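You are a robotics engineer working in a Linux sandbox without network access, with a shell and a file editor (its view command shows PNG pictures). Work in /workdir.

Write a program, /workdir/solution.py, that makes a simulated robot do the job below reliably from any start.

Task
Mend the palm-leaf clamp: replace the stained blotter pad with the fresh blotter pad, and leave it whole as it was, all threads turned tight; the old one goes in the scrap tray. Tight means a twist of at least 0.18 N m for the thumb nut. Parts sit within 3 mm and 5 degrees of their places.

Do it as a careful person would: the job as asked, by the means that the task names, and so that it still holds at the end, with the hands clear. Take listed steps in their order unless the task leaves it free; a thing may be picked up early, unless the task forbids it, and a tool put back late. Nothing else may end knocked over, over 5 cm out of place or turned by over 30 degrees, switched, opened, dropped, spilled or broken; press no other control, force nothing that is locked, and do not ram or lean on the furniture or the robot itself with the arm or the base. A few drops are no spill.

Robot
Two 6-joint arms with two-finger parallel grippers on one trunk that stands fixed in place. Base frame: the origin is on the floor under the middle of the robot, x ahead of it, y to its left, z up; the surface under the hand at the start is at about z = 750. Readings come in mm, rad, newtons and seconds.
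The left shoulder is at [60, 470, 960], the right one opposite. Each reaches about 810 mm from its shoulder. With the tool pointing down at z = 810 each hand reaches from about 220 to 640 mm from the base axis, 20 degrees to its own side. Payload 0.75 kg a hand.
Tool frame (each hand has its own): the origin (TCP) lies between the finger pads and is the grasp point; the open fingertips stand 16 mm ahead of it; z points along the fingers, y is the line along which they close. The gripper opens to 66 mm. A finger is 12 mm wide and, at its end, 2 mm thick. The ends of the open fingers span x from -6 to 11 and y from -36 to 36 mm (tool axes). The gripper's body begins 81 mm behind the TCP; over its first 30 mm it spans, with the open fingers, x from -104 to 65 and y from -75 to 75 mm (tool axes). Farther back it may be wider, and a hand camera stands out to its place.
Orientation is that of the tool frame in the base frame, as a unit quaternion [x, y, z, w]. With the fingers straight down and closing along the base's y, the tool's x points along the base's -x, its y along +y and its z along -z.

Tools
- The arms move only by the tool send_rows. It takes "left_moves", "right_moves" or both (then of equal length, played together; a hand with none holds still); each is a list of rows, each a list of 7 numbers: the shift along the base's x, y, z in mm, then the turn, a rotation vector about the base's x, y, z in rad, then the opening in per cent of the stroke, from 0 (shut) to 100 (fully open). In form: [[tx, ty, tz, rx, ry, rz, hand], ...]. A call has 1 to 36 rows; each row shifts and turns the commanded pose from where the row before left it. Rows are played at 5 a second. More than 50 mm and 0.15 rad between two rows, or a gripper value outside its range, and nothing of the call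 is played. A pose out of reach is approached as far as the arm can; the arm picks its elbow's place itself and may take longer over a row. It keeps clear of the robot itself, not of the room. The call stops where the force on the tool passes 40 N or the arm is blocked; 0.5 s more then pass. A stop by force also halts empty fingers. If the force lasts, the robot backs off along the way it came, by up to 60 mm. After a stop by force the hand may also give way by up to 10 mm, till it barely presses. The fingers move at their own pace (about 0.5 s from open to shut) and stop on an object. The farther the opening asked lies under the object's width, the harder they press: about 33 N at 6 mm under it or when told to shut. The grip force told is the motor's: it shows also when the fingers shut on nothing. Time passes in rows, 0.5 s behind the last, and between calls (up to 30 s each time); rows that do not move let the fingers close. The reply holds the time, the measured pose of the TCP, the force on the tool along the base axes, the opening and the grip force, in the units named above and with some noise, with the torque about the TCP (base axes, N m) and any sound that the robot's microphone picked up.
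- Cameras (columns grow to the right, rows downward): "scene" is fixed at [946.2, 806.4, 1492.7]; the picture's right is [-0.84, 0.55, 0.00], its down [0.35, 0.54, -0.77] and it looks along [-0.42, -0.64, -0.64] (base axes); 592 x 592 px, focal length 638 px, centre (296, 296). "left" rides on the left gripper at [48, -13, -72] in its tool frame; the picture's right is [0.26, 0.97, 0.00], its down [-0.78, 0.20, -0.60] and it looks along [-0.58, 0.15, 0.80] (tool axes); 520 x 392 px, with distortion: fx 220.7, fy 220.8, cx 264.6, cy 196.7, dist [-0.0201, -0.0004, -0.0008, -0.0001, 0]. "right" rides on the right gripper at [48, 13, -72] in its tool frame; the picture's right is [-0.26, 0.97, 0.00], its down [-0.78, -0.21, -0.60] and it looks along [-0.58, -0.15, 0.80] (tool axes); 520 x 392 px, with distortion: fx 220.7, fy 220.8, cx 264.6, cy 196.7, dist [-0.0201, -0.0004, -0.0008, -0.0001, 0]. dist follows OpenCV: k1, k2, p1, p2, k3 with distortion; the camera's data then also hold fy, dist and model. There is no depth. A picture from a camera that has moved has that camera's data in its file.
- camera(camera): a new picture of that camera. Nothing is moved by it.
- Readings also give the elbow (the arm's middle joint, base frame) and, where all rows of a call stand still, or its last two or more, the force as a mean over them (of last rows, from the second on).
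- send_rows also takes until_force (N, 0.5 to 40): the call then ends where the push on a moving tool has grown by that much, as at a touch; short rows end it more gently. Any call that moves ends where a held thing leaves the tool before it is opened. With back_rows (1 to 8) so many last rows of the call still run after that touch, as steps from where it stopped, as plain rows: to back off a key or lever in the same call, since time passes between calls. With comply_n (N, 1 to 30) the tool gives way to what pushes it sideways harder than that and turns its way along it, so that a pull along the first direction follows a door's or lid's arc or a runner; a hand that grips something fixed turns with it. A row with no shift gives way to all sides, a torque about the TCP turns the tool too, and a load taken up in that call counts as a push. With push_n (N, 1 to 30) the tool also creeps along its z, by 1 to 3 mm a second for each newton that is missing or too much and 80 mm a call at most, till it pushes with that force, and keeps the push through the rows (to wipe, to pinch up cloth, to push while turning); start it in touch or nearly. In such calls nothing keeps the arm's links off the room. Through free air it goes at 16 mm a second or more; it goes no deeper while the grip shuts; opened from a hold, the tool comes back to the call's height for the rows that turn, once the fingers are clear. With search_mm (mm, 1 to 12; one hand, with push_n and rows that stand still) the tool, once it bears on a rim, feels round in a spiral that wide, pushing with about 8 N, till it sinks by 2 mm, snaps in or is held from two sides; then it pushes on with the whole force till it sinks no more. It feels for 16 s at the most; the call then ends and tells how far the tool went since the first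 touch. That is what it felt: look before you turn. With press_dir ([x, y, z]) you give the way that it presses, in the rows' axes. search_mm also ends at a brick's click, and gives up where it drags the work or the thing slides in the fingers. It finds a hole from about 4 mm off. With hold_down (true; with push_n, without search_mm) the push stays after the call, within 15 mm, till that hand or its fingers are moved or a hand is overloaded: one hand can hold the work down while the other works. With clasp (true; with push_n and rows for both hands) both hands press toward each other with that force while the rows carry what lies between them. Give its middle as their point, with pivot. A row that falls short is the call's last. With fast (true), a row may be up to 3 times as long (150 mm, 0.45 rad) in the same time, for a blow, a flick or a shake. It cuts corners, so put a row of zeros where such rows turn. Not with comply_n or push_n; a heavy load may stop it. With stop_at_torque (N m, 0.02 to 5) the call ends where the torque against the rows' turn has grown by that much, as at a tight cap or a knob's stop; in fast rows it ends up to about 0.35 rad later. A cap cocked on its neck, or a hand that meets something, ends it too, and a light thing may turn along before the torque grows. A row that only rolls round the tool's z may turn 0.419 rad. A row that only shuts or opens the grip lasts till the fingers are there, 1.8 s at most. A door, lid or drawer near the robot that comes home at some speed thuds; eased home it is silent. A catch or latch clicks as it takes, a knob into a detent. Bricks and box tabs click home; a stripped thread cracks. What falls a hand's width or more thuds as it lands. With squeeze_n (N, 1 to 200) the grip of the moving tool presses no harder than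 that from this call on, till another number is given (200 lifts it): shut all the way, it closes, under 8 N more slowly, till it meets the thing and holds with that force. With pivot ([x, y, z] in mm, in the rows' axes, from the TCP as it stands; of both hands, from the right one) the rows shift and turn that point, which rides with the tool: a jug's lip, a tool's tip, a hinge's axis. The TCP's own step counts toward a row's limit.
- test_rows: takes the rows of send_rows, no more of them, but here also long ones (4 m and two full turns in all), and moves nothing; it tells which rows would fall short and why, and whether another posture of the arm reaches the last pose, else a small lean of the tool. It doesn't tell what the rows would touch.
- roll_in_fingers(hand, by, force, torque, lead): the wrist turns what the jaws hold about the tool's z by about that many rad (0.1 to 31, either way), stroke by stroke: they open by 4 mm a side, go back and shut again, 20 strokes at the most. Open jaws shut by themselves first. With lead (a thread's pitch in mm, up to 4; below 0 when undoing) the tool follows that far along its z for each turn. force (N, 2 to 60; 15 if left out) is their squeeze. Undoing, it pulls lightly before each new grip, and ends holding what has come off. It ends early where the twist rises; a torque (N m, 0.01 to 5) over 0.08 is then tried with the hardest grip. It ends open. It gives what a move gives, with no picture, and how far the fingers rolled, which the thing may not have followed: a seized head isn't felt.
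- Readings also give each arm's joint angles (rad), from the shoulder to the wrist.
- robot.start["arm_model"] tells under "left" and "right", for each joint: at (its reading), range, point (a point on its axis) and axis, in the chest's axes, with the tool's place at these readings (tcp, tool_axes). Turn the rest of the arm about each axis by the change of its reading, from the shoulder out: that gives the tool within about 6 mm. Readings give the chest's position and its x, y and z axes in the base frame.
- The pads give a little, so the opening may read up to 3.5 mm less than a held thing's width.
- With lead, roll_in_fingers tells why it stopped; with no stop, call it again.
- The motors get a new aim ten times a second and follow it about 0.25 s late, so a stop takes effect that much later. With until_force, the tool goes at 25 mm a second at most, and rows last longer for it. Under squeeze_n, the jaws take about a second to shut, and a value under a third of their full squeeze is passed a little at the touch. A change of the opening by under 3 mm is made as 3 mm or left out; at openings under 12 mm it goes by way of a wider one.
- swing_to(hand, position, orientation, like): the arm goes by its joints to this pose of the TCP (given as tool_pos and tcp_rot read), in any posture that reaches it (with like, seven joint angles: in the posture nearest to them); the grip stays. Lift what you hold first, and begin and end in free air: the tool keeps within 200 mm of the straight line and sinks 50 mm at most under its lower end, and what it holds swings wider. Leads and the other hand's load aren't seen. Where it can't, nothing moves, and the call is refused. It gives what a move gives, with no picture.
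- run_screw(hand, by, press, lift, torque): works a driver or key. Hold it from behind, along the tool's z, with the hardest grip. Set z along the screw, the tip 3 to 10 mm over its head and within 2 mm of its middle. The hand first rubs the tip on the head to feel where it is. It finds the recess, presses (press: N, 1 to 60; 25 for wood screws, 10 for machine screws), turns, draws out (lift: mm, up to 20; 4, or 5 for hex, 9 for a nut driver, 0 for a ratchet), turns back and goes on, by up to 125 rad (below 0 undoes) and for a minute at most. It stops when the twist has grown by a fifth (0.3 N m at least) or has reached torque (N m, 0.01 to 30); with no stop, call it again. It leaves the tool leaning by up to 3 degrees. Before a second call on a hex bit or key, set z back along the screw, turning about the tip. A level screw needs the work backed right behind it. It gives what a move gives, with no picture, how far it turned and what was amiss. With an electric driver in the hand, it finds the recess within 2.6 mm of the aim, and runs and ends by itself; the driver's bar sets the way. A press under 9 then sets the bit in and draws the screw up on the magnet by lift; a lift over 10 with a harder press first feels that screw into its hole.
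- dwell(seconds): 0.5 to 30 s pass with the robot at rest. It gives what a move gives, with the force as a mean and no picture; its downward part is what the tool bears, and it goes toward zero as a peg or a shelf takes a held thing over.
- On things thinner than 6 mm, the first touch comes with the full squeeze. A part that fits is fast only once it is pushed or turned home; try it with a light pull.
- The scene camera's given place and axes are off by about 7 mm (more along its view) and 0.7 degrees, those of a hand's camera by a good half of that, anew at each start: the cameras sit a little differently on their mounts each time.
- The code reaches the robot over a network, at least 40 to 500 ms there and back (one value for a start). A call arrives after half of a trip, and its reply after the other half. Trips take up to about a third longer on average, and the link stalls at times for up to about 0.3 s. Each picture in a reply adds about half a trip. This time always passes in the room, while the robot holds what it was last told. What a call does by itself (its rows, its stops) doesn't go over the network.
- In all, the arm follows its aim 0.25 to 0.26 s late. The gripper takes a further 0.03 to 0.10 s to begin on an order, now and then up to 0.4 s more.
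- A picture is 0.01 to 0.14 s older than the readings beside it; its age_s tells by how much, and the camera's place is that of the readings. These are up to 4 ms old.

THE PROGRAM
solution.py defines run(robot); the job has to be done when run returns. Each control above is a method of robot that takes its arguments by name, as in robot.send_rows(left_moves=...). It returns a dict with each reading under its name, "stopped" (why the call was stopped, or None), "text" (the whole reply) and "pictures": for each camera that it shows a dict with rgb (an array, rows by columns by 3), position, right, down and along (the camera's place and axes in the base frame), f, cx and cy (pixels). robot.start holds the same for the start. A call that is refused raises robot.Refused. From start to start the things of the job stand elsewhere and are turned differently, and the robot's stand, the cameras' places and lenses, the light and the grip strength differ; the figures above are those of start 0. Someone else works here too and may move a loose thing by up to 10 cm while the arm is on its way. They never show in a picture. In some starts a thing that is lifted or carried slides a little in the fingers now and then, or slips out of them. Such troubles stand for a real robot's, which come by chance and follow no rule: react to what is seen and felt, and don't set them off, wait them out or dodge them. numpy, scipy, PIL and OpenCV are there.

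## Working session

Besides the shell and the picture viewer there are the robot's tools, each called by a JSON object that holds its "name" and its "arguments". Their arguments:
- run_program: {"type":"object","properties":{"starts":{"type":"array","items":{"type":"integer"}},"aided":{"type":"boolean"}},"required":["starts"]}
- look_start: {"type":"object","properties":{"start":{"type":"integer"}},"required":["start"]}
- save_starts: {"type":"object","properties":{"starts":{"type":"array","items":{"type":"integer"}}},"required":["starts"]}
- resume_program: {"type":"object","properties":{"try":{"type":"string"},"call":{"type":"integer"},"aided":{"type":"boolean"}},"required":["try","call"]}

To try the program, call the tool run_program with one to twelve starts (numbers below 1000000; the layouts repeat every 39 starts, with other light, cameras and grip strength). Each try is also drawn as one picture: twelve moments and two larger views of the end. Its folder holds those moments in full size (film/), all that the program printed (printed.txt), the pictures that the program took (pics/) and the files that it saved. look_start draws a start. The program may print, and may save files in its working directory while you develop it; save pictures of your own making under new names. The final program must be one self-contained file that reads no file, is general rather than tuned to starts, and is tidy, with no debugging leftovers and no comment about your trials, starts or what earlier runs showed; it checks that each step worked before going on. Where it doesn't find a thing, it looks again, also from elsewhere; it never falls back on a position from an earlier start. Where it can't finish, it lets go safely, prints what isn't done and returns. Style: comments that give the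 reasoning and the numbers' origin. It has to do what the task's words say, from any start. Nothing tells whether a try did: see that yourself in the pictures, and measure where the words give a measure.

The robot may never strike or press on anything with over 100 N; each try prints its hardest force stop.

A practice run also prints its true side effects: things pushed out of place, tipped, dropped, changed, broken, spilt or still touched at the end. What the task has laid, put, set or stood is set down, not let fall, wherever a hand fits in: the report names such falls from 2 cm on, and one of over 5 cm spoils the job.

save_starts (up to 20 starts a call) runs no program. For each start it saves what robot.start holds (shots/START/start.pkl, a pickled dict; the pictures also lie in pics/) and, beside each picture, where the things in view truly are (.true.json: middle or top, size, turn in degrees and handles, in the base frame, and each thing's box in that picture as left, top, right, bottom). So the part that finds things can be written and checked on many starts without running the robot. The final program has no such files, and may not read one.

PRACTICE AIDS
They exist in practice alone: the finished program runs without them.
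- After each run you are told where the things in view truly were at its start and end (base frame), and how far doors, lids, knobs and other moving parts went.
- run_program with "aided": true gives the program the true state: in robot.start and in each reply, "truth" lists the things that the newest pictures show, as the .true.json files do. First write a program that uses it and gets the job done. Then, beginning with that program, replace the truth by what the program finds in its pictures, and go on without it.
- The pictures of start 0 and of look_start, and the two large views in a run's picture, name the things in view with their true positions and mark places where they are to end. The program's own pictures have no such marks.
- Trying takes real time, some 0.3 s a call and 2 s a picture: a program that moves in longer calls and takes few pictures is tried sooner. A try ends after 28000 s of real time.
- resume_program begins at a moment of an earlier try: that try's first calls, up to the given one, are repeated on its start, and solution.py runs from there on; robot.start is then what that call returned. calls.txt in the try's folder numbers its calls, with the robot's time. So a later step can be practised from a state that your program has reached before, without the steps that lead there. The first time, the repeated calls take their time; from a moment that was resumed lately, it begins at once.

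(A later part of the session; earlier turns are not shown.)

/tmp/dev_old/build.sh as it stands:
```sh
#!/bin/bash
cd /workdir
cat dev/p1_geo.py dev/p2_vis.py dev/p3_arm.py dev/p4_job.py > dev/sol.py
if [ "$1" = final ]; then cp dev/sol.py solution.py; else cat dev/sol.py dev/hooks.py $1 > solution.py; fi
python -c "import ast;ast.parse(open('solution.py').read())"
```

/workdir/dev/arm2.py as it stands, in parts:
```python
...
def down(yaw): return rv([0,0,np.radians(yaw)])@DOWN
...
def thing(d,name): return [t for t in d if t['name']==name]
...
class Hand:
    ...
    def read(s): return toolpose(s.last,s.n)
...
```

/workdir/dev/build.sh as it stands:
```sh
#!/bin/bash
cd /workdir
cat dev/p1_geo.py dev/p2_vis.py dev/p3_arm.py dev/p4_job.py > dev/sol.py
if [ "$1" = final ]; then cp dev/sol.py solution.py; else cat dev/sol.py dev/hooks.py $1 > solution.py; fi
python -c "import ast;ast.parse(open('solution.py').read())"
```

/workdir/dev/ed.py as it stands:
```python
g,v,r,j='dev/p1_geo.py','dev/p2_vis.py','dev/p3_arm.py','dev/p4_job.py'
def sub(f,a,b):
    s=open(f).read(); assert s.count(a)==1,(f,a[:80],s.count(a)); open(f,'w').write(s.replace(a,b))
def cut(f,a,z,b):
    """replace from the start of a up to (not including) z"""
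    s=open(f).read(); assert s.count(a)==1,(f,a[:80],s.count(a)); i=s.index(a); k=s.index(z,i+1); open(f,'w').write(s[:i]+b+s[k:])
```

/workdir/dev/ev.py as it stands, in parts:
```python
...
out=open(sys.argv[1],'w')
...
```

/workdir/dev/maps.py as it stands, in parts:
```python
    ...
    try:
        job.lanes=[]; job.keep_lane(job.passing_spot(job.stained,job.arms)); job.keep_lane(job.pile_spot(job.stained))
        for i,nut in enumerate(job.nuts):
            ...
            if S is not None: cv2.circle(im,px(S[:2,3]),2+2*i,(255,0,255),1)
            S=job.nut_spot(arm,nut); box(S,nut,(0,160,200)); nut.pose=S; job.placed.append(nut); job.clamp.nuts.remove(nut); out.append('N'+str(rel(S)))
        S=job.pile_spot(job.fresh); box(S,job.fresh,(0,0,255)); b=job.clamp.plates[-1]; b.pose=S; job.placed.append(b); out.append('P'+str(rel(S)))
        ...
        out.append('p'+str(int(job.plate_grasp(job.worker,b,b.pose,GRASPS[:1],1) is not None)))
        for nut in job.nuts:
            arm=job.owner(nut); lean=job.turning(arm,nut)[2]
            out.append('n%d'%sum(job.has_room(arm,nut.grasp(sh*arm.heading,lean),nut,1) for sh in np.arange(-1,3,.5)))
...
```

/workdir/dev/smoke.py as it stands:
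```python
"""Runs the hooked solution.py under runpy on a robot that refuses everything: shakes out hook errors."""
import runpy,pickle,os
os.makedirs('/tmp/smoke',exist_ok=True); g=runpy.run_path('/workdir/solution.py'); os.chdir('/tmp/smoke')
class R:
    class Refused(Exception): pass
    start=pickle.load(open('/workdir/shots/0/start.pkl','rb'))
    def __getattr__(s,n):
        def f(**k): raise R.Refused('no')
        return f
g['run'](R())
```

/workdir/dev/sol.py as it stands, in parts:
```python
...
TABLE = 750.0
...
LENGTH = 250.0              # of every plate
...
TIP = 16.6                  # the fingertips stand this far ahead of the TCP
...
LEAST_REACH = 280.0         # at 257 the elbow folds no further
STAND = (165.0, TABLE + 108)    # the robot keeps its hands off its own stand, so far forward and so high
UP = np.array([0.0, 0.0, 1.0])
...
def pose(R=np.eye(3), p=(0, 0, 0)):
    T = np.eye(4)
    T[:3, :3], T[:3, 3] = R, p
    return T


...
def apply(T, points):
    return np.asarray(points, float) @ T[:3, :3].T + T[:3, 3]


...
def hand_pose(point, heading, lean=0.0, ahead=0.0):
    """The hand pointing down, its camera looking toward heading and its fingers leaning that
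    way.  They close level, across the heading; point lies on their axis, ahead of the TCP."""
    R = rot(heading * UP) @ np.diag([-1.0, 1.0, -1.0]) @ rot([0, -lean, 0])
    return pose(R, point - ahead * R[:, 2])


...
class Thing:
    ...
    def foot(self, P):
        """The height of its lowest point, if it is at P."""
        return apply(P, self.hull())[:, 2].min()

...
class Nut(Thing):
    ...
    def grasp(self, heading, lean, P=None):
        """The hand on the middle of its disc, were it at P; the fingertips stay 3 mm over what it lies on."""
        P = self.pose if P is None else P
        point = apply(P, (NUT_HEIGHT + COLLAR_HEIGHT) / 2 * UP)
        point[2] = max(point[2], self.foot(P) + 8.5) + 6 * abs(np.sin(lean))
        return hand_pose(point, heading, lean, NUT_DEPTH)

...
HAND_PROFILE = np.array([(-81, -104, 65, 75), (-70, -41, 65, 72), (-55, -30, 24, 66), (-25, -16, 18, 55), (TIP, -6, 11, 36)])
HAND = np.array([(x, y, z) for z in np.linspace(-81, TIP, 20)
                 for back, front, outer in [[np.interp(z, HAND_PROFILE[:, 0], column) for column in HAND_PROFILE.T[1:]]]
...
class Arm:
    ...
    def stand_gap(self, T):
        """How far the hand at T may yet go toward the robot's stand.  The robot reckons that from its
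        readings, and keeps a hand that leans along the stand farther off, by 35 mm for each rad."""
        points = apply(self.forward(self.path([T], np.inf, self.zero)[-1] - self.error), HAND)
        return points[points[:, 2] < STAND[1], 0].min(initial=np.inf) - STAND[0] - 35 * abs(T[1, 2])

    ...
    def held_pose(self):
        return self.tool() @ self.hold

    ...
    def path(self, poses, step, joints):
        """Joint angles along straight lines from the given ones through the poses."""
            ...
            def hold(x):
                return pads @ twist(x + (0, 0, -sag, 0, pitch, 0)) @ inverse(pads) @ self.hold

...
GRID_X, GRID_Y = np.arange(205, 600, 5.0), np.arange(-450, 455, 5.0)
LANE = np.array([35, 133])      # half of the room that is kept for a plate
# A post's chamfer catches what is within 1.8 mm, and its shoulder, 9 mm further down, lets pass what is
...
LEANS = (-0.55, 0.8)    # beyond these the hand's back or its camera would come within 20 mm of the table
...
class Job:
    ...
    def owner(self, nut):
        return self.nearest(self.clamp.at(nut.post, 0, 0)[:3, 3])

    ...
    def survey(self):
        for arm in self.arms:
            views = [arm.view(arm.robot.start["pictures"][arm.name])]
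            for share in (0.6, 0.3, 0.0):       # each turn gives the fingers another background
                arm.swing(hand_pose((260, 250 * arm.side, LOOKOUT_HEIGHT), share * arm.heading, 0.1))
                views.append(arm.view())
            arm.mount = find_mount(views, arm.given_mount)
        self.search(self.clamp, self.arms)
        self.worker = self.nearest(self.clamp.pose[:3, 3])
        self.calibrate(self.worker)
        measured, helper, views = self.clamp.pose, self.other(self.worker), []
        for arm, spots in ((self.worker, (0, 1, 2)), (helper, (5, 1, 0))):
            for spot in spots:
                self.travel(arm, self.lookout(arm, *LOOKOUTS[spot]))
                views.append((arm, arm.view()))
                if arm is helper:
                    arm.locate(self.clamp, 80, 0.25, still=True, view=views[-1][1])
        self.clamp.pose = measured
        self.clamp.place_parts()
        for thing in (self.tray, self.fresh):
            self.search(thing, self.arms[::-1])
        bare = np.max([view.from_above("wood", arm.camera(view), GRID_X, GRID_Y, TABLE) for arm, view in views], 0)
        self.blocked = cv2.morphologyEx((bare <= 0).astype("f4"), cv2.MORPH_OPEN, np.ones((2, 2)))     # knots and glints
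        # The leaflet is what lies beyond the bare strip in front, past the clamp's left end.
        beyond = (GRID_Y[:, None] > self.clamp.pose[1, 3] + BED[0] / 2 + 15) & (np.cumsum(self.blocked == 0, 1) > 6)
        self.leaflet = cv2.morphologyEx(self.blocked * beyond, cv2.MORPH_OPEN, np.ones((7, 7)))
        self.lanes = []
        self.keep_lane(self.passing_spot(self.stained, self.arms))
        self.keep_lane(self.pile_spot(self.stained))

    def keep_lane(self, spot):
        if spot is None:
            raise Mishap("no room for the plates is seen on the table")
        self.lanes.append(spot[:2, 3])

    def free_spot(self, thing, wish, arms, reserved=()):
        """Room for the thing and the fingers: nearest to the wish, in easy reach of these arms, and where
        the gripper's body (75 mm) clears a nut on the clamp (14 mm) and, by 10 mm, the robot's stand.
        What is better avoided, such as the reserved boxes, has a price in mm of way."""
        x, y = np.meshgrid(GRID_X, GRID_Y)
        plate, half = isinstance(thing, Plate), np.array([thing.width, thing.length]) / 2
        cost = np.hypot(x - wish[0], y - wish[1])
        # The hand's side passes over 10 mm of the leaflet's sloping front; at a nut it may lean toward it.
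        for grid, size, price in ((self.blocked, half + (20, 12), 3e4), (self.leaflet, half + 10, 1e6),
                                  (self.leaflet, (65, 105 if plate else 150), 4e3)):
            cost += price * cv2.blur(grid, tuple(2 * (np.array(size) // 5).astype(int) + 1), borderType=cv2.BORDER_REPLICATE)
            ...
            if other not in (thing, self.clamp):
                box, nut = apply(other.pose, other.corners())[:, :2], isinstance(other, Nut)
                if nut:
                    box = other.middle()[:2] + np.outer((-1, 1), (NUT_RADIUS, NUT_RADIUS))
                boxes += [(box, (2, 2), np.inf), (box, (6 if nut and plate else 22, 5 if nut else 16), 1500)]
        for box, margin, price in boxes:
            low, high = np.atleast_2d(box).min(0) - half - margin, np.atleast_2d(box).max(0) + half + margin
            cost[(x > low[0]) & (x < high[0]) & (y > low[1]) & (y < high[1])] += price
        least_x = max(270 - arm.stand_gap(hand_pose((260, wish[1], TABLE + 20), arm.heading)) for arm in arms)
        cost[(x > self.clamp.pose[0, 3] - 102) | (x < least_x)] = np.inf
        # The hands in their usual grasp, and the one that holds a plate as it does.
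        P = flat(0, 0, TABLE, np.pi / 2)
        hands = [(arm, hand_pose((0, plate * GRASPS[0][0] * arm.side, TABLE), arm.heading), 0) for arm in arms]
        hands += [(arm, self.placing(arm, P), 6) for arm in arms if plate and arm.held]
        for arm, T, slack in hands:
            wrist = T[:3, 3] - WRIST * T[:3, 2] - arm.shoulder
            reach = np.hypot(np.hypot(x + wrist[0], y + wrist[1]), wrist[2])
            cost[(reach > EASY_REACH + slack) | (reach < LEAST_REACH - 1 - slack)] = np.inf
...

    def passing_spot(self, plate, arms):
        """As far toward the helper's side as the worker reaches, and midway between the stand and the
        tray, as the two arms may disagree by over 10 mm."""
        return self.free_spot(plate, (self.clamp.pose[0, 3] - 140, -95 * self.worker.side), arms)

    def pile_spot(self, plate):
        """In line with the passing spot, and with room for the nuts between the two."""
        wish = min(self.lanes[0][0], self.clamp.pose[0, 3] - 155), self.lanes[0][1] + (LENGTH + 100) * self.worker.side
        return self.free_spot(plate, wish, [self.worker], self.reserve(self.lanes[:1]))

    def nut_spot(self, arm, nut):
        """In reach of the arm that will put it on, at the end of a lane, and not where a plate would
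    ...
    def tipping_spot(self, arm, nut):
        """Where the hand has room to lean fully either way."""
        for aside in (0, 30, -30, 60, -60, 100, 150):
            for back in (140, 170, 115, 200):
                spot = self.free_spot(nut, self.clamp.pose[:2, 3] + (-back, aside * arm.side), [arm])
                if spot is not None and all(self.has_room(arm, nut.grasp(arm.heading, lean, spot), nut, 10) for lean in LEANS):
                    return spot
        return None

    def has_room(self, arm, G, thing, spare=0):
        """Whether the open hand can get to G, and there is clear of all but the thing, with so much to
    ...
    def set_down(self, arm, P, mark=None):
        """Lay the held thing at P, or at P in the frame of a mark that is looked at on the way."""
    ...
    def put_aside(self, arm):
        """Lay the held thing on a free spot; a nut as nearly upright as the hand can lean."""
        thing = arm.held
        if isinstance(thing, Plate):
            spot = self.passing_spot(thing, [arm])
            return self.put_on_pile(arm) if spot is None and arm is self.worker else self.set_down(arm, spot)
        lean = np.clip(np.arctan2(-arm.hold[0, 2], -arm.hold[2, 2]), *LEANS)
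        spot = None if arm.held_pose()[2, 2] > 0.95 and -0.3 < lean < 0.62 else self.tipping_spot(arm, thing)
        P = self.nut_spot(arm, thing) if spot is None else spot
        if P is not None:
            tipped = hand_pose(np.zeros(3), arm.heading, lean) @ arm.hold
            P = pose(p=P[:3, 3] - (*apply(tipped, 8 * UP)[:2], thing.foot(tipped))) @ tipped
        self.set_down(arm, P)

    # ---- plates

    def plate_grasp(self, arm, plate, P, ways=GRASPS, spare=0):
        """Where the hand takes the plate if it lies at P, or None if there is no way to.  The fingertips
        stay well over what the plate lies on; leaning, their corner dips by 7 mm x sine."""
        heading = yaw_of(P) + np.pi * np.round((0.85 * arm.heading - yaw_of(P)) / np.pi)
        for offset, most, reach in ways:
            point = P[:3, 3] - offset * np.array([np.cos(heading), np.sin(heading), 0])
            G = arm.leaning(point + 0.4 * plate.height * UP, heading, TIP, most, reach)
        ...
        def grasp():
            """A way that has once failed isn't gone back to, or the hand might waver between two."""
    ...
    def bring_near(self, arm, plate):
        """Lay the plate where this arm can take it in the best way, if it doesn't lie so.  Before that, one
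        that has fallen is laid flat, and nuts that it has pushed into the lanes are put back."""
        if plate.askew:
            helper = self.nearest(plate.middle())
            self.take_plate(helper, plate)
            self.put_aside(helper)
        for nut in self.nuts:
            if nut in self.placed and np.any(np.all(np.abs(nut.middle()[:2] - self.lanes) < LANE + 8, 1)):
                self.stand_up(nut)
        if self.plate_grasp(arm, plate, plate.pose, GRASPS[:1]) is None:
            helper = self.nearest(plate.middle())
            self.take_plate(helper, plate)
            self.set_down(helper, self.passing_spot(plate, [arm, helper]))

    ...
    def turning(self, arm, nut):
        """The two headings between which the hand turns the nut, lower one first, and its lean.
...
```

```bash
cd /workdir && dev/build.sh; cat runs/038_start0/out.txt
```

```text
1 -0.55:254(-4) -0.4:254(+0) -0.25:239(-10) -0.12:239(-5) 0:239(-1) 0.12:239(-5) 0.25:239(-10) 0.4:252(-2) 0.6:254(-6) 0.8:254(-11)
0 -0.55:185(+8) -0.4:187(+3) -0.25:191(-17) -0.12:200(-20) 0:207(-23) 0.12:241(+0) 0.25:261(+10) 0.4:274(+13) 0.6:285(+14) 0.8:290(+14)
0.5 -0.55:216(-15) -0.4:222(-16) -0.25:229(-23) -0.12:234(-24) 0:240(-24) 0.12:245(-29) 0.25:251(-34) 0.4:264(-31) 0.6:? 0.8:?
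-0.5 -0.55:214(-17) -0.4:220(-18) -0.25:227(-25) -0.12:233(-25) 0:239(-25) 0.12:244(-30) 0.25:248(-37) 0.4:262(-33) 0.6:276(-31) 0.8:293(-21)
1.5 -0.55:308(-20) -0.4:298(-23) -0.25:250(-62) -0.12:245(-57) 0:239(-53) 0.12:234(-31) 0.25:227(-12) 0.4:220(-13) 0.6:214(-10) 0.8:207(-8)
2 -0.55:? -0.4:? -0.25:221(-68) -0.12:213(-66) 0:206(-63) 0.12:199(-30) 0.25:190(+1) 0.4:183(+8) 0.6:180(+7) 0.8:178(+5)
-1 -0.55:? -0.4:? -0.25:? -0.12:? 0:238(-2) 0.12:238(-6) 0.25:238(-11) 0.4:251(-3) 0.6:253(-7) 0.8:253(-12)
```

```bash
cd /workdir && python - <<'E'
import sys; sys.path.insert(0,'dev')
from ed import *
sub(r,'''        readings, and keeps a hand that leans along the stand farther off, by 35 mm for each rad."""''',
'''        readings, and keeps 15 mm more where a lean along the stand brings the wider wrist down."""''')
sub(r," - STAND[0] - 35 * abs(T[1, 2])"," - STAND[0] - 15 * (abs(T[1, 2]) > 0.26)")
sub(r,"for z in np.linspace(-81, TIP, 20)","for z in np.linspace(-111, TIP, 26)")
sub(g,"STAND = (165.0, TABLE + 108) ","STAND = (165.0, TABLE + 112) ")
sub(j,"least_x = max(270 - arm.stand_gap(","least_x = max(265 - arm.stand_gap(")
sub(j,"and, by 10 mm, the robot's stand.","and, by 5 mm, the robot's stand.")
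sub(j,"cost[(x > self.clamp.pose[0, 3] - 102)","cost[(x > self.clamp.pose[0, 3] - 100)")
sub(j,"LANE = np.array([35, 133])","LANE = np.array([31, 133])")
sub(j,"LANE + 8, 1)","LANE + 10, 1)")
cut(j,"    def passing_spot(","    def pile_spot(",'''    def passing_spot(self, plate, arms, back=140):
        """As far toward the helper's side as the worker reaches, and if there is room, midway between
        the stand and the tray: the two arms may disagree by over 10 mm."""
        return self.free_spot(plate, (self.clamp.pose[0, 3] - back, -95 * self.worker.side), arms)

''')
sub(j,"self.keep_lane(self.passing_spot(self.stained, self.arms))","self.keep_lane(self.passing_spot(self.stained, self.arms, 155))")
sub(j,"        wish = min(self.lanes[0][0], self.clamp.pose[0, 3] - 155), self.lanes[0][1] + (LENGTH + 100) * self.worker.side\n",
      "        wish = self.lanes[0] + (0, (LENGTH + 100) * self.worker.side)\n")
sub(j,"for back in (140, 170, 115, 200):","for back in (140, 130, 120, 110, 170, 200):")
cut(j,"        lean = np.clip(np.arctan2(-arm.hold[0, 2]","    # ---- plates",'''        lean = np.clip(np.arctan2(-arm.hold[0, 2], -arm.hold[2, 2]), *LEANS)
        spot = None if arm.held_pose()[2, 2] > 0.95 and -0.3 < lean < 0.62 else self.tipping_spot(arm, thing)
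        P = self.nut_spot(arm, thing) if spot is None else spot
        if P is not None:
            while thing.askew and abs(lean) > 0.1 and not self.has_room(arm, thing.grasp(arm.heading, lean, P), thing):
                lean *= 0.8
            tipped = hand_pose(np.zeros(3), arm.heading, lean) @ arm.hold
            P = pose(p=P[:3, 3] - (*apply(tipped, 8 * UP)[:2], thing.foot(tipped))) @ tipped
        self.set_down(arm, P)

''')
s=open('dev/maps.py').read().replace("job.keep_lane(job.passing_spot(job.stained,job.arms))","job.keep_lane(job.passing_spot(job.stained,job.arms,155))")
s=s.replace("""        for nut in job.nuts:
            arm=job.owner(nut); lean""","""        job.placed.remove(b)
        for nut in job.nuts:
            arm=job.owner(nut); lean""").replace("""            S=job.nut_spot(arm,nut);""","""            S=job.nut_spot(arm,nut); out.append('g%.0f'%arm.stand_gap(nut.grasp(arm.heading,job.turning(arm,nut)[2],S)));""")
open('dev/maps.py','w').write(s)
E
dev/build.sh; python dev/maps.py 036 030 035| cut -c1-150
```

```text
030_start40 [459. 114.] Tl(320, 115) g48 N(290, 125) Tl(290, 90) g49 N(290, 90) P(290, 275) H(310, -70) l1 r1 p1 n3 n3
030_start41 [510. 115.] Tl(370, 115) g99 N(340, 145) Tl(340, 110) g84 N(340, 110) P(340, 295) H(340, -55) l1 r1 p1 n4 n3
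030_start48 [499. 111.] Tl(360, 110) g95 N(330, 140) Tl(330, 105) g96 N(330, 105) P(330, 290) H(340, -55) l1 r1 p1 n4 n3
030_start49 [409. 112.] Tl(280, 110) g54 N(305, -35) Tl(280, 110) g53 N(305, 0) P(260, 175) H(260, -90) l1 r1 p1 n3 n2
030_start50 [513. 167.] Tl(375, 165) g99 N(340, 145) Tl(345, 180) g99 N(340, 110) P(340, 295) H(340, -55) l1 r1 p1 n4 n3
030_start69 [404. 163.] Tl(275, 165) g16 N(255, 100) Tl(275, 165) g16 N(255, 65) P(255, 250) H(265, -90) l1 r1 p1 n2 n2
030_start71 [413. 164.] Tl(275, 165) g15 N(260, 105) Tl(275, 165) g15 N(260, 70) P(260, 255) H(265, -90) l1 r1 p1 n2 n2
030_start73 [404.  16.] Tl(275, 45) g11 N(255, 100) Tr(275, -45) g9 N(250, -255) P(255, 250) H(265, -90) l1 r1 p1 n3 n3
030_start76 [518. 113.] Tl(380, 115) g79 N(340, 145) Tl(350, 110) g64 N(340, 110) P(340, 295) H(355, -45) l1 r1 p1 n4 n3
030_start77 [457.  64.] Tl(315, 65) g50 N(290, 120) Tl(315, 65) g35 N(290, 85) P(290, 270) H(310, -70) l1 r1 p1 n3 n3
030_start82 [412. 116.] Tl(270, 115) g18 N(260, 105) Tl(270, 140) g18 N(260, 70) P(260, 255) H(265, -90) l1 r1 p1 n2 n2
030_start89 [513. 166.] Tl(375, 165) g99 N(340, 145) Tl(345, 180) g99 N(340, 110) P(340, 295) H(340, -55) l1 r1 p1 n4 n3
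035_start42 [461. 115.] Tl(320, 115) g39 N(285, 125) Tl(290, 90) g40 N(285, 90) P(285, 275) H(310, -70) l1 r1 p1 n3 n3
035_start44 [426.  63.] Tl(295, 65) g11 N(270, 110) Tl(295, 65) g9 N(270, 75) P(270, 260) H(285, -80) l1 r1 p1 n2 n2
035_start45 [405.  63.] Tl(275, 65) g14 N(255, 100) Tl(275, 65) g15 N(255, 65) P(255, 250) H(265, -90) l1 r1 p1 n2 n2
035_start46 [412.  67.] Tl(270, 65) g17 N(260, 105) Tl(270, 65) g17 N(260, 70) P(260, 255) H(265, -90) l1 r1 p1 n2 n2
035_start47 [398.  64.] Tl(270, 65) g14 N(255, 100) Tl(270, 65) g15 N(255, 65) P(255, 250) H(260, -90) l1 r1 p1 n2 n2
035_start52 [408.  66.] Tl(270, 65) g18 N(255, 100) Tl(270, 65) g19 N(255, 65) P(255, 250) H(265, -90) l1 r1 p1 n2 n2
035_start54 [403.  65.] Tl(275, 65) g9 N(255, 100) Tl(275, 65) g10 N(255, 65) P(255, 250) H(265, -90) l1 r1 p1 n2 n2
035_start55 [414.  15.] Tl(275, 45) g11 N(255, 100) Tr(275, -45) g11 N(260, -250) P(255, 250) H(275, -85) l1 r1 p1 n3 n3
36_start100 [409. -35.] Tl(270, 65) g9 N(250, 255) Tr(270, -35) g12 N(255, -100) P(255, -250) H(265, 90) l1 r1 p1 n3 n3
36_start107 [456. 163.] Tl(315, 165) g51 N(290, 120) Tl(315, 165) g51 N(290, 85) P(290, 270) H(300, -75) l1 r1 p1 n4 n3
36_start108 [405. 163.] Tl(275, 165) g15 N(255, 100) Tl(275, 165) g15 N(255, 65) P(255, 250) H(265, -90) l1 r1 p1 n2 n2
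36_start128 [514. 166.] Tl(375, 165) g99 N(340, 145) Tl(345, 180) g99 N(340, 110) P(340, 295) H(340, -55) l1 r1 p1 n4 n3
036_start78 [406.  64.] Tl(275, 65) g14 N(255, 100) Tl(275, 65) g14 N(255, 65) P(255, 250) H(265, -90) l1 r1 p1 n2 n2
036_start79 [459. 114.] Tl(320, 115) g49 N(290, 125) Tl(290, 90) g49 N(290, 90) P(290, 275) H(310, -70) l1 r1 p1 n3 n3
036_start80 [511. 117.] Tl(370, 115) g98 N(340, 145) Tl(340, 110) g84 N(340, 110) P(340, 295) H(340, -55) l1 r1 p1 n4 n3
036_start83 [426.  64.] Tl(295, 65) g8 N(265, 110) TlNone g5 N(265, 75) P(265, 260) H(275, -85) l1 r1 p1 n2 n2
036_start88 [408. 113.] Tl(280, 115) g52 N(305, -35) Tl(280, 115) g52 N(305, 0) P(260, 180) H(260, -90) l1 r1 p1 n3 n2
036_start90 [411.  15.] Tl(270, 45) g17 N(260, 105) Tr(280, -45) g12 N(255, -250) P(260, 255) H(265, -90) l1 r1 p1 n3 n3
036_start92 [455.  62.] Tl(315, 60) g58 N(300, 125) Tl(315, 60) g45 N(300, 90) P(300, 275) H(300, -75) l1 r1 p1 n4 n3
036_start94 [415.  15.] Tl(275, 45) g17 N(260, 105) Tr(275, -45) g10 N(260, -250) P(260, 255) H(275, -85) l1 r1 p1 n3 n3
```

```bash
cd /workdir && ls && wc -l dev/p*.py dev/hooks.py solution.py && cat dev/build.sh
```

```text
bak
bak10
bak11
bak9
dev
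pics
runs
shots
solution.py
start0
v
   127 dev/p1_geo.py
   547 dev/p2_vis.py
   434 dev/p3_arm.py
   862 dev/p4_job.py
    13 dev/pics.py
     9 dev/plot.py
    17 dev/pp.py
    12 dev/pull.py
   132 dev/hooks.py
  2102 solution.py
  4255 total
#!/bin/bash
cd /workdir
cat dev/p1_geo.py dev/p2_vis.py dev/p3_arm.py dev/p4_job.py > dev/sol.py
if [ "$1" = final ]; then cp dev/sol.py solution.py; else cat dev/sol.py dev/hooks.py $1 > solution.py; fi
python -c "import ast;ast.parse(open('solution.py').read())"
```

```bash
cd /workdir && mkdir -p bak12 && cp dev/p*.py dev/hooks.py bak12/ && timeout 200 python dev/smoke.py 2>&1 | tail -15; for n in 0 1 4 12 2 14 30 11 22 29; do echo "== $n"; timeout 100 python dev/mock.py $n 2>&1 | tail -3; done
```

```text
#0 no.
#0 no.
#0 no.
#0 no.
#0 no.
#0 no.
#0 no.
#0 no.
#0 no.
#0 no.
#0 Giving up: 10 tries weren't enough.  Not done: find the clamp, the tray and the fresh
#0 On the way out: no.
#0 On the way out: no.
END None
== 0
  put top pad [409.8  65.4 811. ]
  put board [409.8  65.3 821. ]
654 1256 820 {'left nut': np.float64(-0.28266345673111454), 'right nut': np.float64(-0.3012392346002066)} {'clamp': array([410.,  65., 750.]), 'fresh pad': array([409.9,  65.5, 788. ]), 'scrap tray': array([ 380., -275.,  750.]), 'stained pad': array([ 379.4, -275.4,  754. ]), 'pale bundle': array([409.8,  65.4, 798. ]), 'top pad': array([409.8,  65.4, 811. ]), 'board': array([409.8,  65.3, 821. ]), 'left nut': array([409. , 129.4, 837. ]), 'right nut': array([408.9,  -0.5, 837. ])}
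== 1
  put top pad [460.  115.4 811. ]
  put board [460.1 115.5 821. ]
656 1258 802 {'left nut': np.float64(-0.28262397597792815), 'right nut': np.float64(-0.29889524274244395)} {'clamp': array([460., 115., 750.]), 'fresh pad': array([459.9, 115.5, 788. ]), 'scrap tray': array([ 430., -225.,  750.]), 'stained pad': array([ 429.4, -225.4,  754. ]), 'pale bundle': array([459.9, 115.5, 798. ]), 'top pad': array([460. , 115.4, 811. ]), 'board': array([460.1, 115.5, 821. ]), 'left nut': array([459.1, 179.3, 837. ]), 'right nut': array([459. ,  49.3, 837. ])}
== 4
  put top pad [409.8 115.6 811. ]
  put board [410.  115.5 821. ]
546 993 800 {'left nut': np.float64(-0.28265503653329455), 'right nut': np.float64(-0.2825737375305288)} {'clamp': array([410., 115., 750.]), 'fresh pad': array([409.8, 115.6, 788. ]), 'scrap tray': array([ 380., -225.,  750.]), 'stained pad': array([ 379.6, -225.5,  754. ]), 'pale bundle': array([409.9, 115.5, 798. ]), 'top pad': array([409.8, 115.6, 811. ]), 'board': array([410. , 115.5, 821. ]), 'left nut': array([409.1, 179.4, 837. ]), 'right nut': array([408.9,  49.4, 837. ])}
== 12
  put top pad [409.9  15.4 811. ]
  put board [410.   15.3 821. ]
536 998 783 {'left nut': np.float64(-0.2826988379602972), 'right nut': np.float64(-0.28252980870171795)} {'clamp': array([410.,  15., 750.]), 'fresh pad': array([409.8,  15.6, 788. ]), 'scrap tray': array([ 380., -325.,  750.]), 'stained pad': array([ 379.7, -325.4,  754. ]), 'pale bundle': array([409.9,  15.4, 798. ]), 'top pad': array([409.9,  15.4, 811. ]), 'board': array([410. ,  15.3, 821. ]), 'left nut': array([408.9,  79.4, 837. ]), 'right nut': array([408.8, -49.4, 837. ])}
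== 2
  put top pad [509.8 115.4 811. ]
  put board [509.9 115.4 821. ]
651 1254 813 {'left nut': np.float64(-0.28260890878285694), 'right nut': np.float64(-0.3027644299702362)} {'clamp': array([510., 115., 750.]), 'fresh pad': array([509.7, 115.4, 788. ]), 'scrap tray': array([ 480., -225.,  750.]), 'stained pad': array([ 479.7, -225.5,  754. ]), 'pale bundle': array([509.8, 115.4, 798. ]), 'top pad': array([509.8, 115.4, 811. ]), 'board': array([509.9, 115.4, 821. ]), 'left nut': array([509.2, 179.2, 837. ]), 'right nut': array([509.3,  49.4, 837. ])}
== 14
  put top pad [460.   65.5 811. ]
  put board [460.   65.4 821. ]
653 1259 835 {'left nut': np.float64(-0.2826621318887378), 'right nut': np.float64(-0.3019521874761035)} {'clamp': array([460.,  65., 750.]), 'fresh pad': array([459.9,  65.6, 788. ]), 'scrap tray': array([ 430., -275.,  750.]), 'stained pad': array([ 429.4, -275.4,  754. ]), 'pale bundle': array([459.9,  65.4, 798. ]), 'top pad': array([460. ,  65.5, 811. ]), 'board': array([460. ,  65.4, 821. ]), 'left nut': array([459.1, 129.4, 837. ]), 'right nut': array([459.3,  -0.4, 837. ])}
== 30
  put top pad [409.8 165.5 811. ]
  put board [409.9 165.5 821. ]
543 984 795 {'left nut': np.float64(-0.2827213752475687), 'right nut': np.float64(-0.2826828852561928)} {'clamp': array([410., 165., 750.]), 'fresh pad': array([409.8, 165.6, 788. ]), 'scrap tray': array([ 380., -175.,  750.]), 'stained pad': array([ 379.6, -175.5,  754. ]), 'pale bundle': array([409.8, 165.5, 798. ]), 'top pad': array([409.8, 165.5, 811. ]), 'board': array([409.9, 165.5, 821. ]), 'left nut': array([409.1, 229.4, 837. ]), 'right nut': array([408.9,  99.3, 837. ])}
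== 11
  put top pad [509.9 165.6 811. ]
  put board [510.  165.5 821. ]
651 1247 796 {'left nut': np.float64(-0.28271707747681724), 'right nut': np.float64(-0.30049854661443554)} {'clamp': array([510., 165., 750.]), 'fresh pad': array([509.8, 165.6, 788. ]), 'scrap tray': array([ 480., -175.,  750.]), 'stained pad': array([ 479.9, -175.5,  754. ]), 'pale bundle': array([509.8, 165.6, 798. ]), 'top pad': array([509.9, 165.6, 811. ]), 'board': array([510. , 165.5, 821. ]), 'left nut': array([509.2, 229.2, 837. ]), 'right nut': array([509.1,  99.2, 837. ])}
== 22
  put top pad [409.9 -35.4 811. ]
  put board [410.2 -35.4 821. ]
517 944 686 {'left nut': np.float64(-0.282740854314398), 'right nut': np.float64(-0.2824665684191977)} {'clamp': array([410., -35., 750.]), 'fresh pad': array([409.8, -35.5, 788. ]), 'scrap tray': array([ 380., -375.,  750.]), 'stained pad': array([ 380.3, -374.9,  754. ]), 'pale bundle': array([410.1, -35.3, 798. ]), 'top pad': array([409.9, -35.4, 811. ]), 'board': array([410.2, -35.4, 821. ]), 'left nut': array([408.6,  29.8, 837. ]), 'right nut': array([409.1, -99.4, 837. ])}
== 29
  put top pad [459.9 165.5 811. ]
  put board [459.8 165.4 821. ]
546 991 789 {'left nut': np.float64(-0.2827204222800095), 'right nut': np.float64(-0.2826445361422013)} {'clamp': array([460., 165., 750.]), 'fresh pad': array([459.6, 165.4, 788. ]), 'scrap tray': array([ 430., -175.,  750.]), 'stained pad': array([ 429.9, -175.6,  754. ]), 'pale bundle': array([459.8, 165.4, 798. ]), 'top pad': array([459.9, 165.5, 811. ]), 'board': array([459.8, 165.4, 821. ]), 'left nut': array([459.2, 229.3, 837. ]), 'right nut': array([459.1,  99.4, 837. ])}
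```

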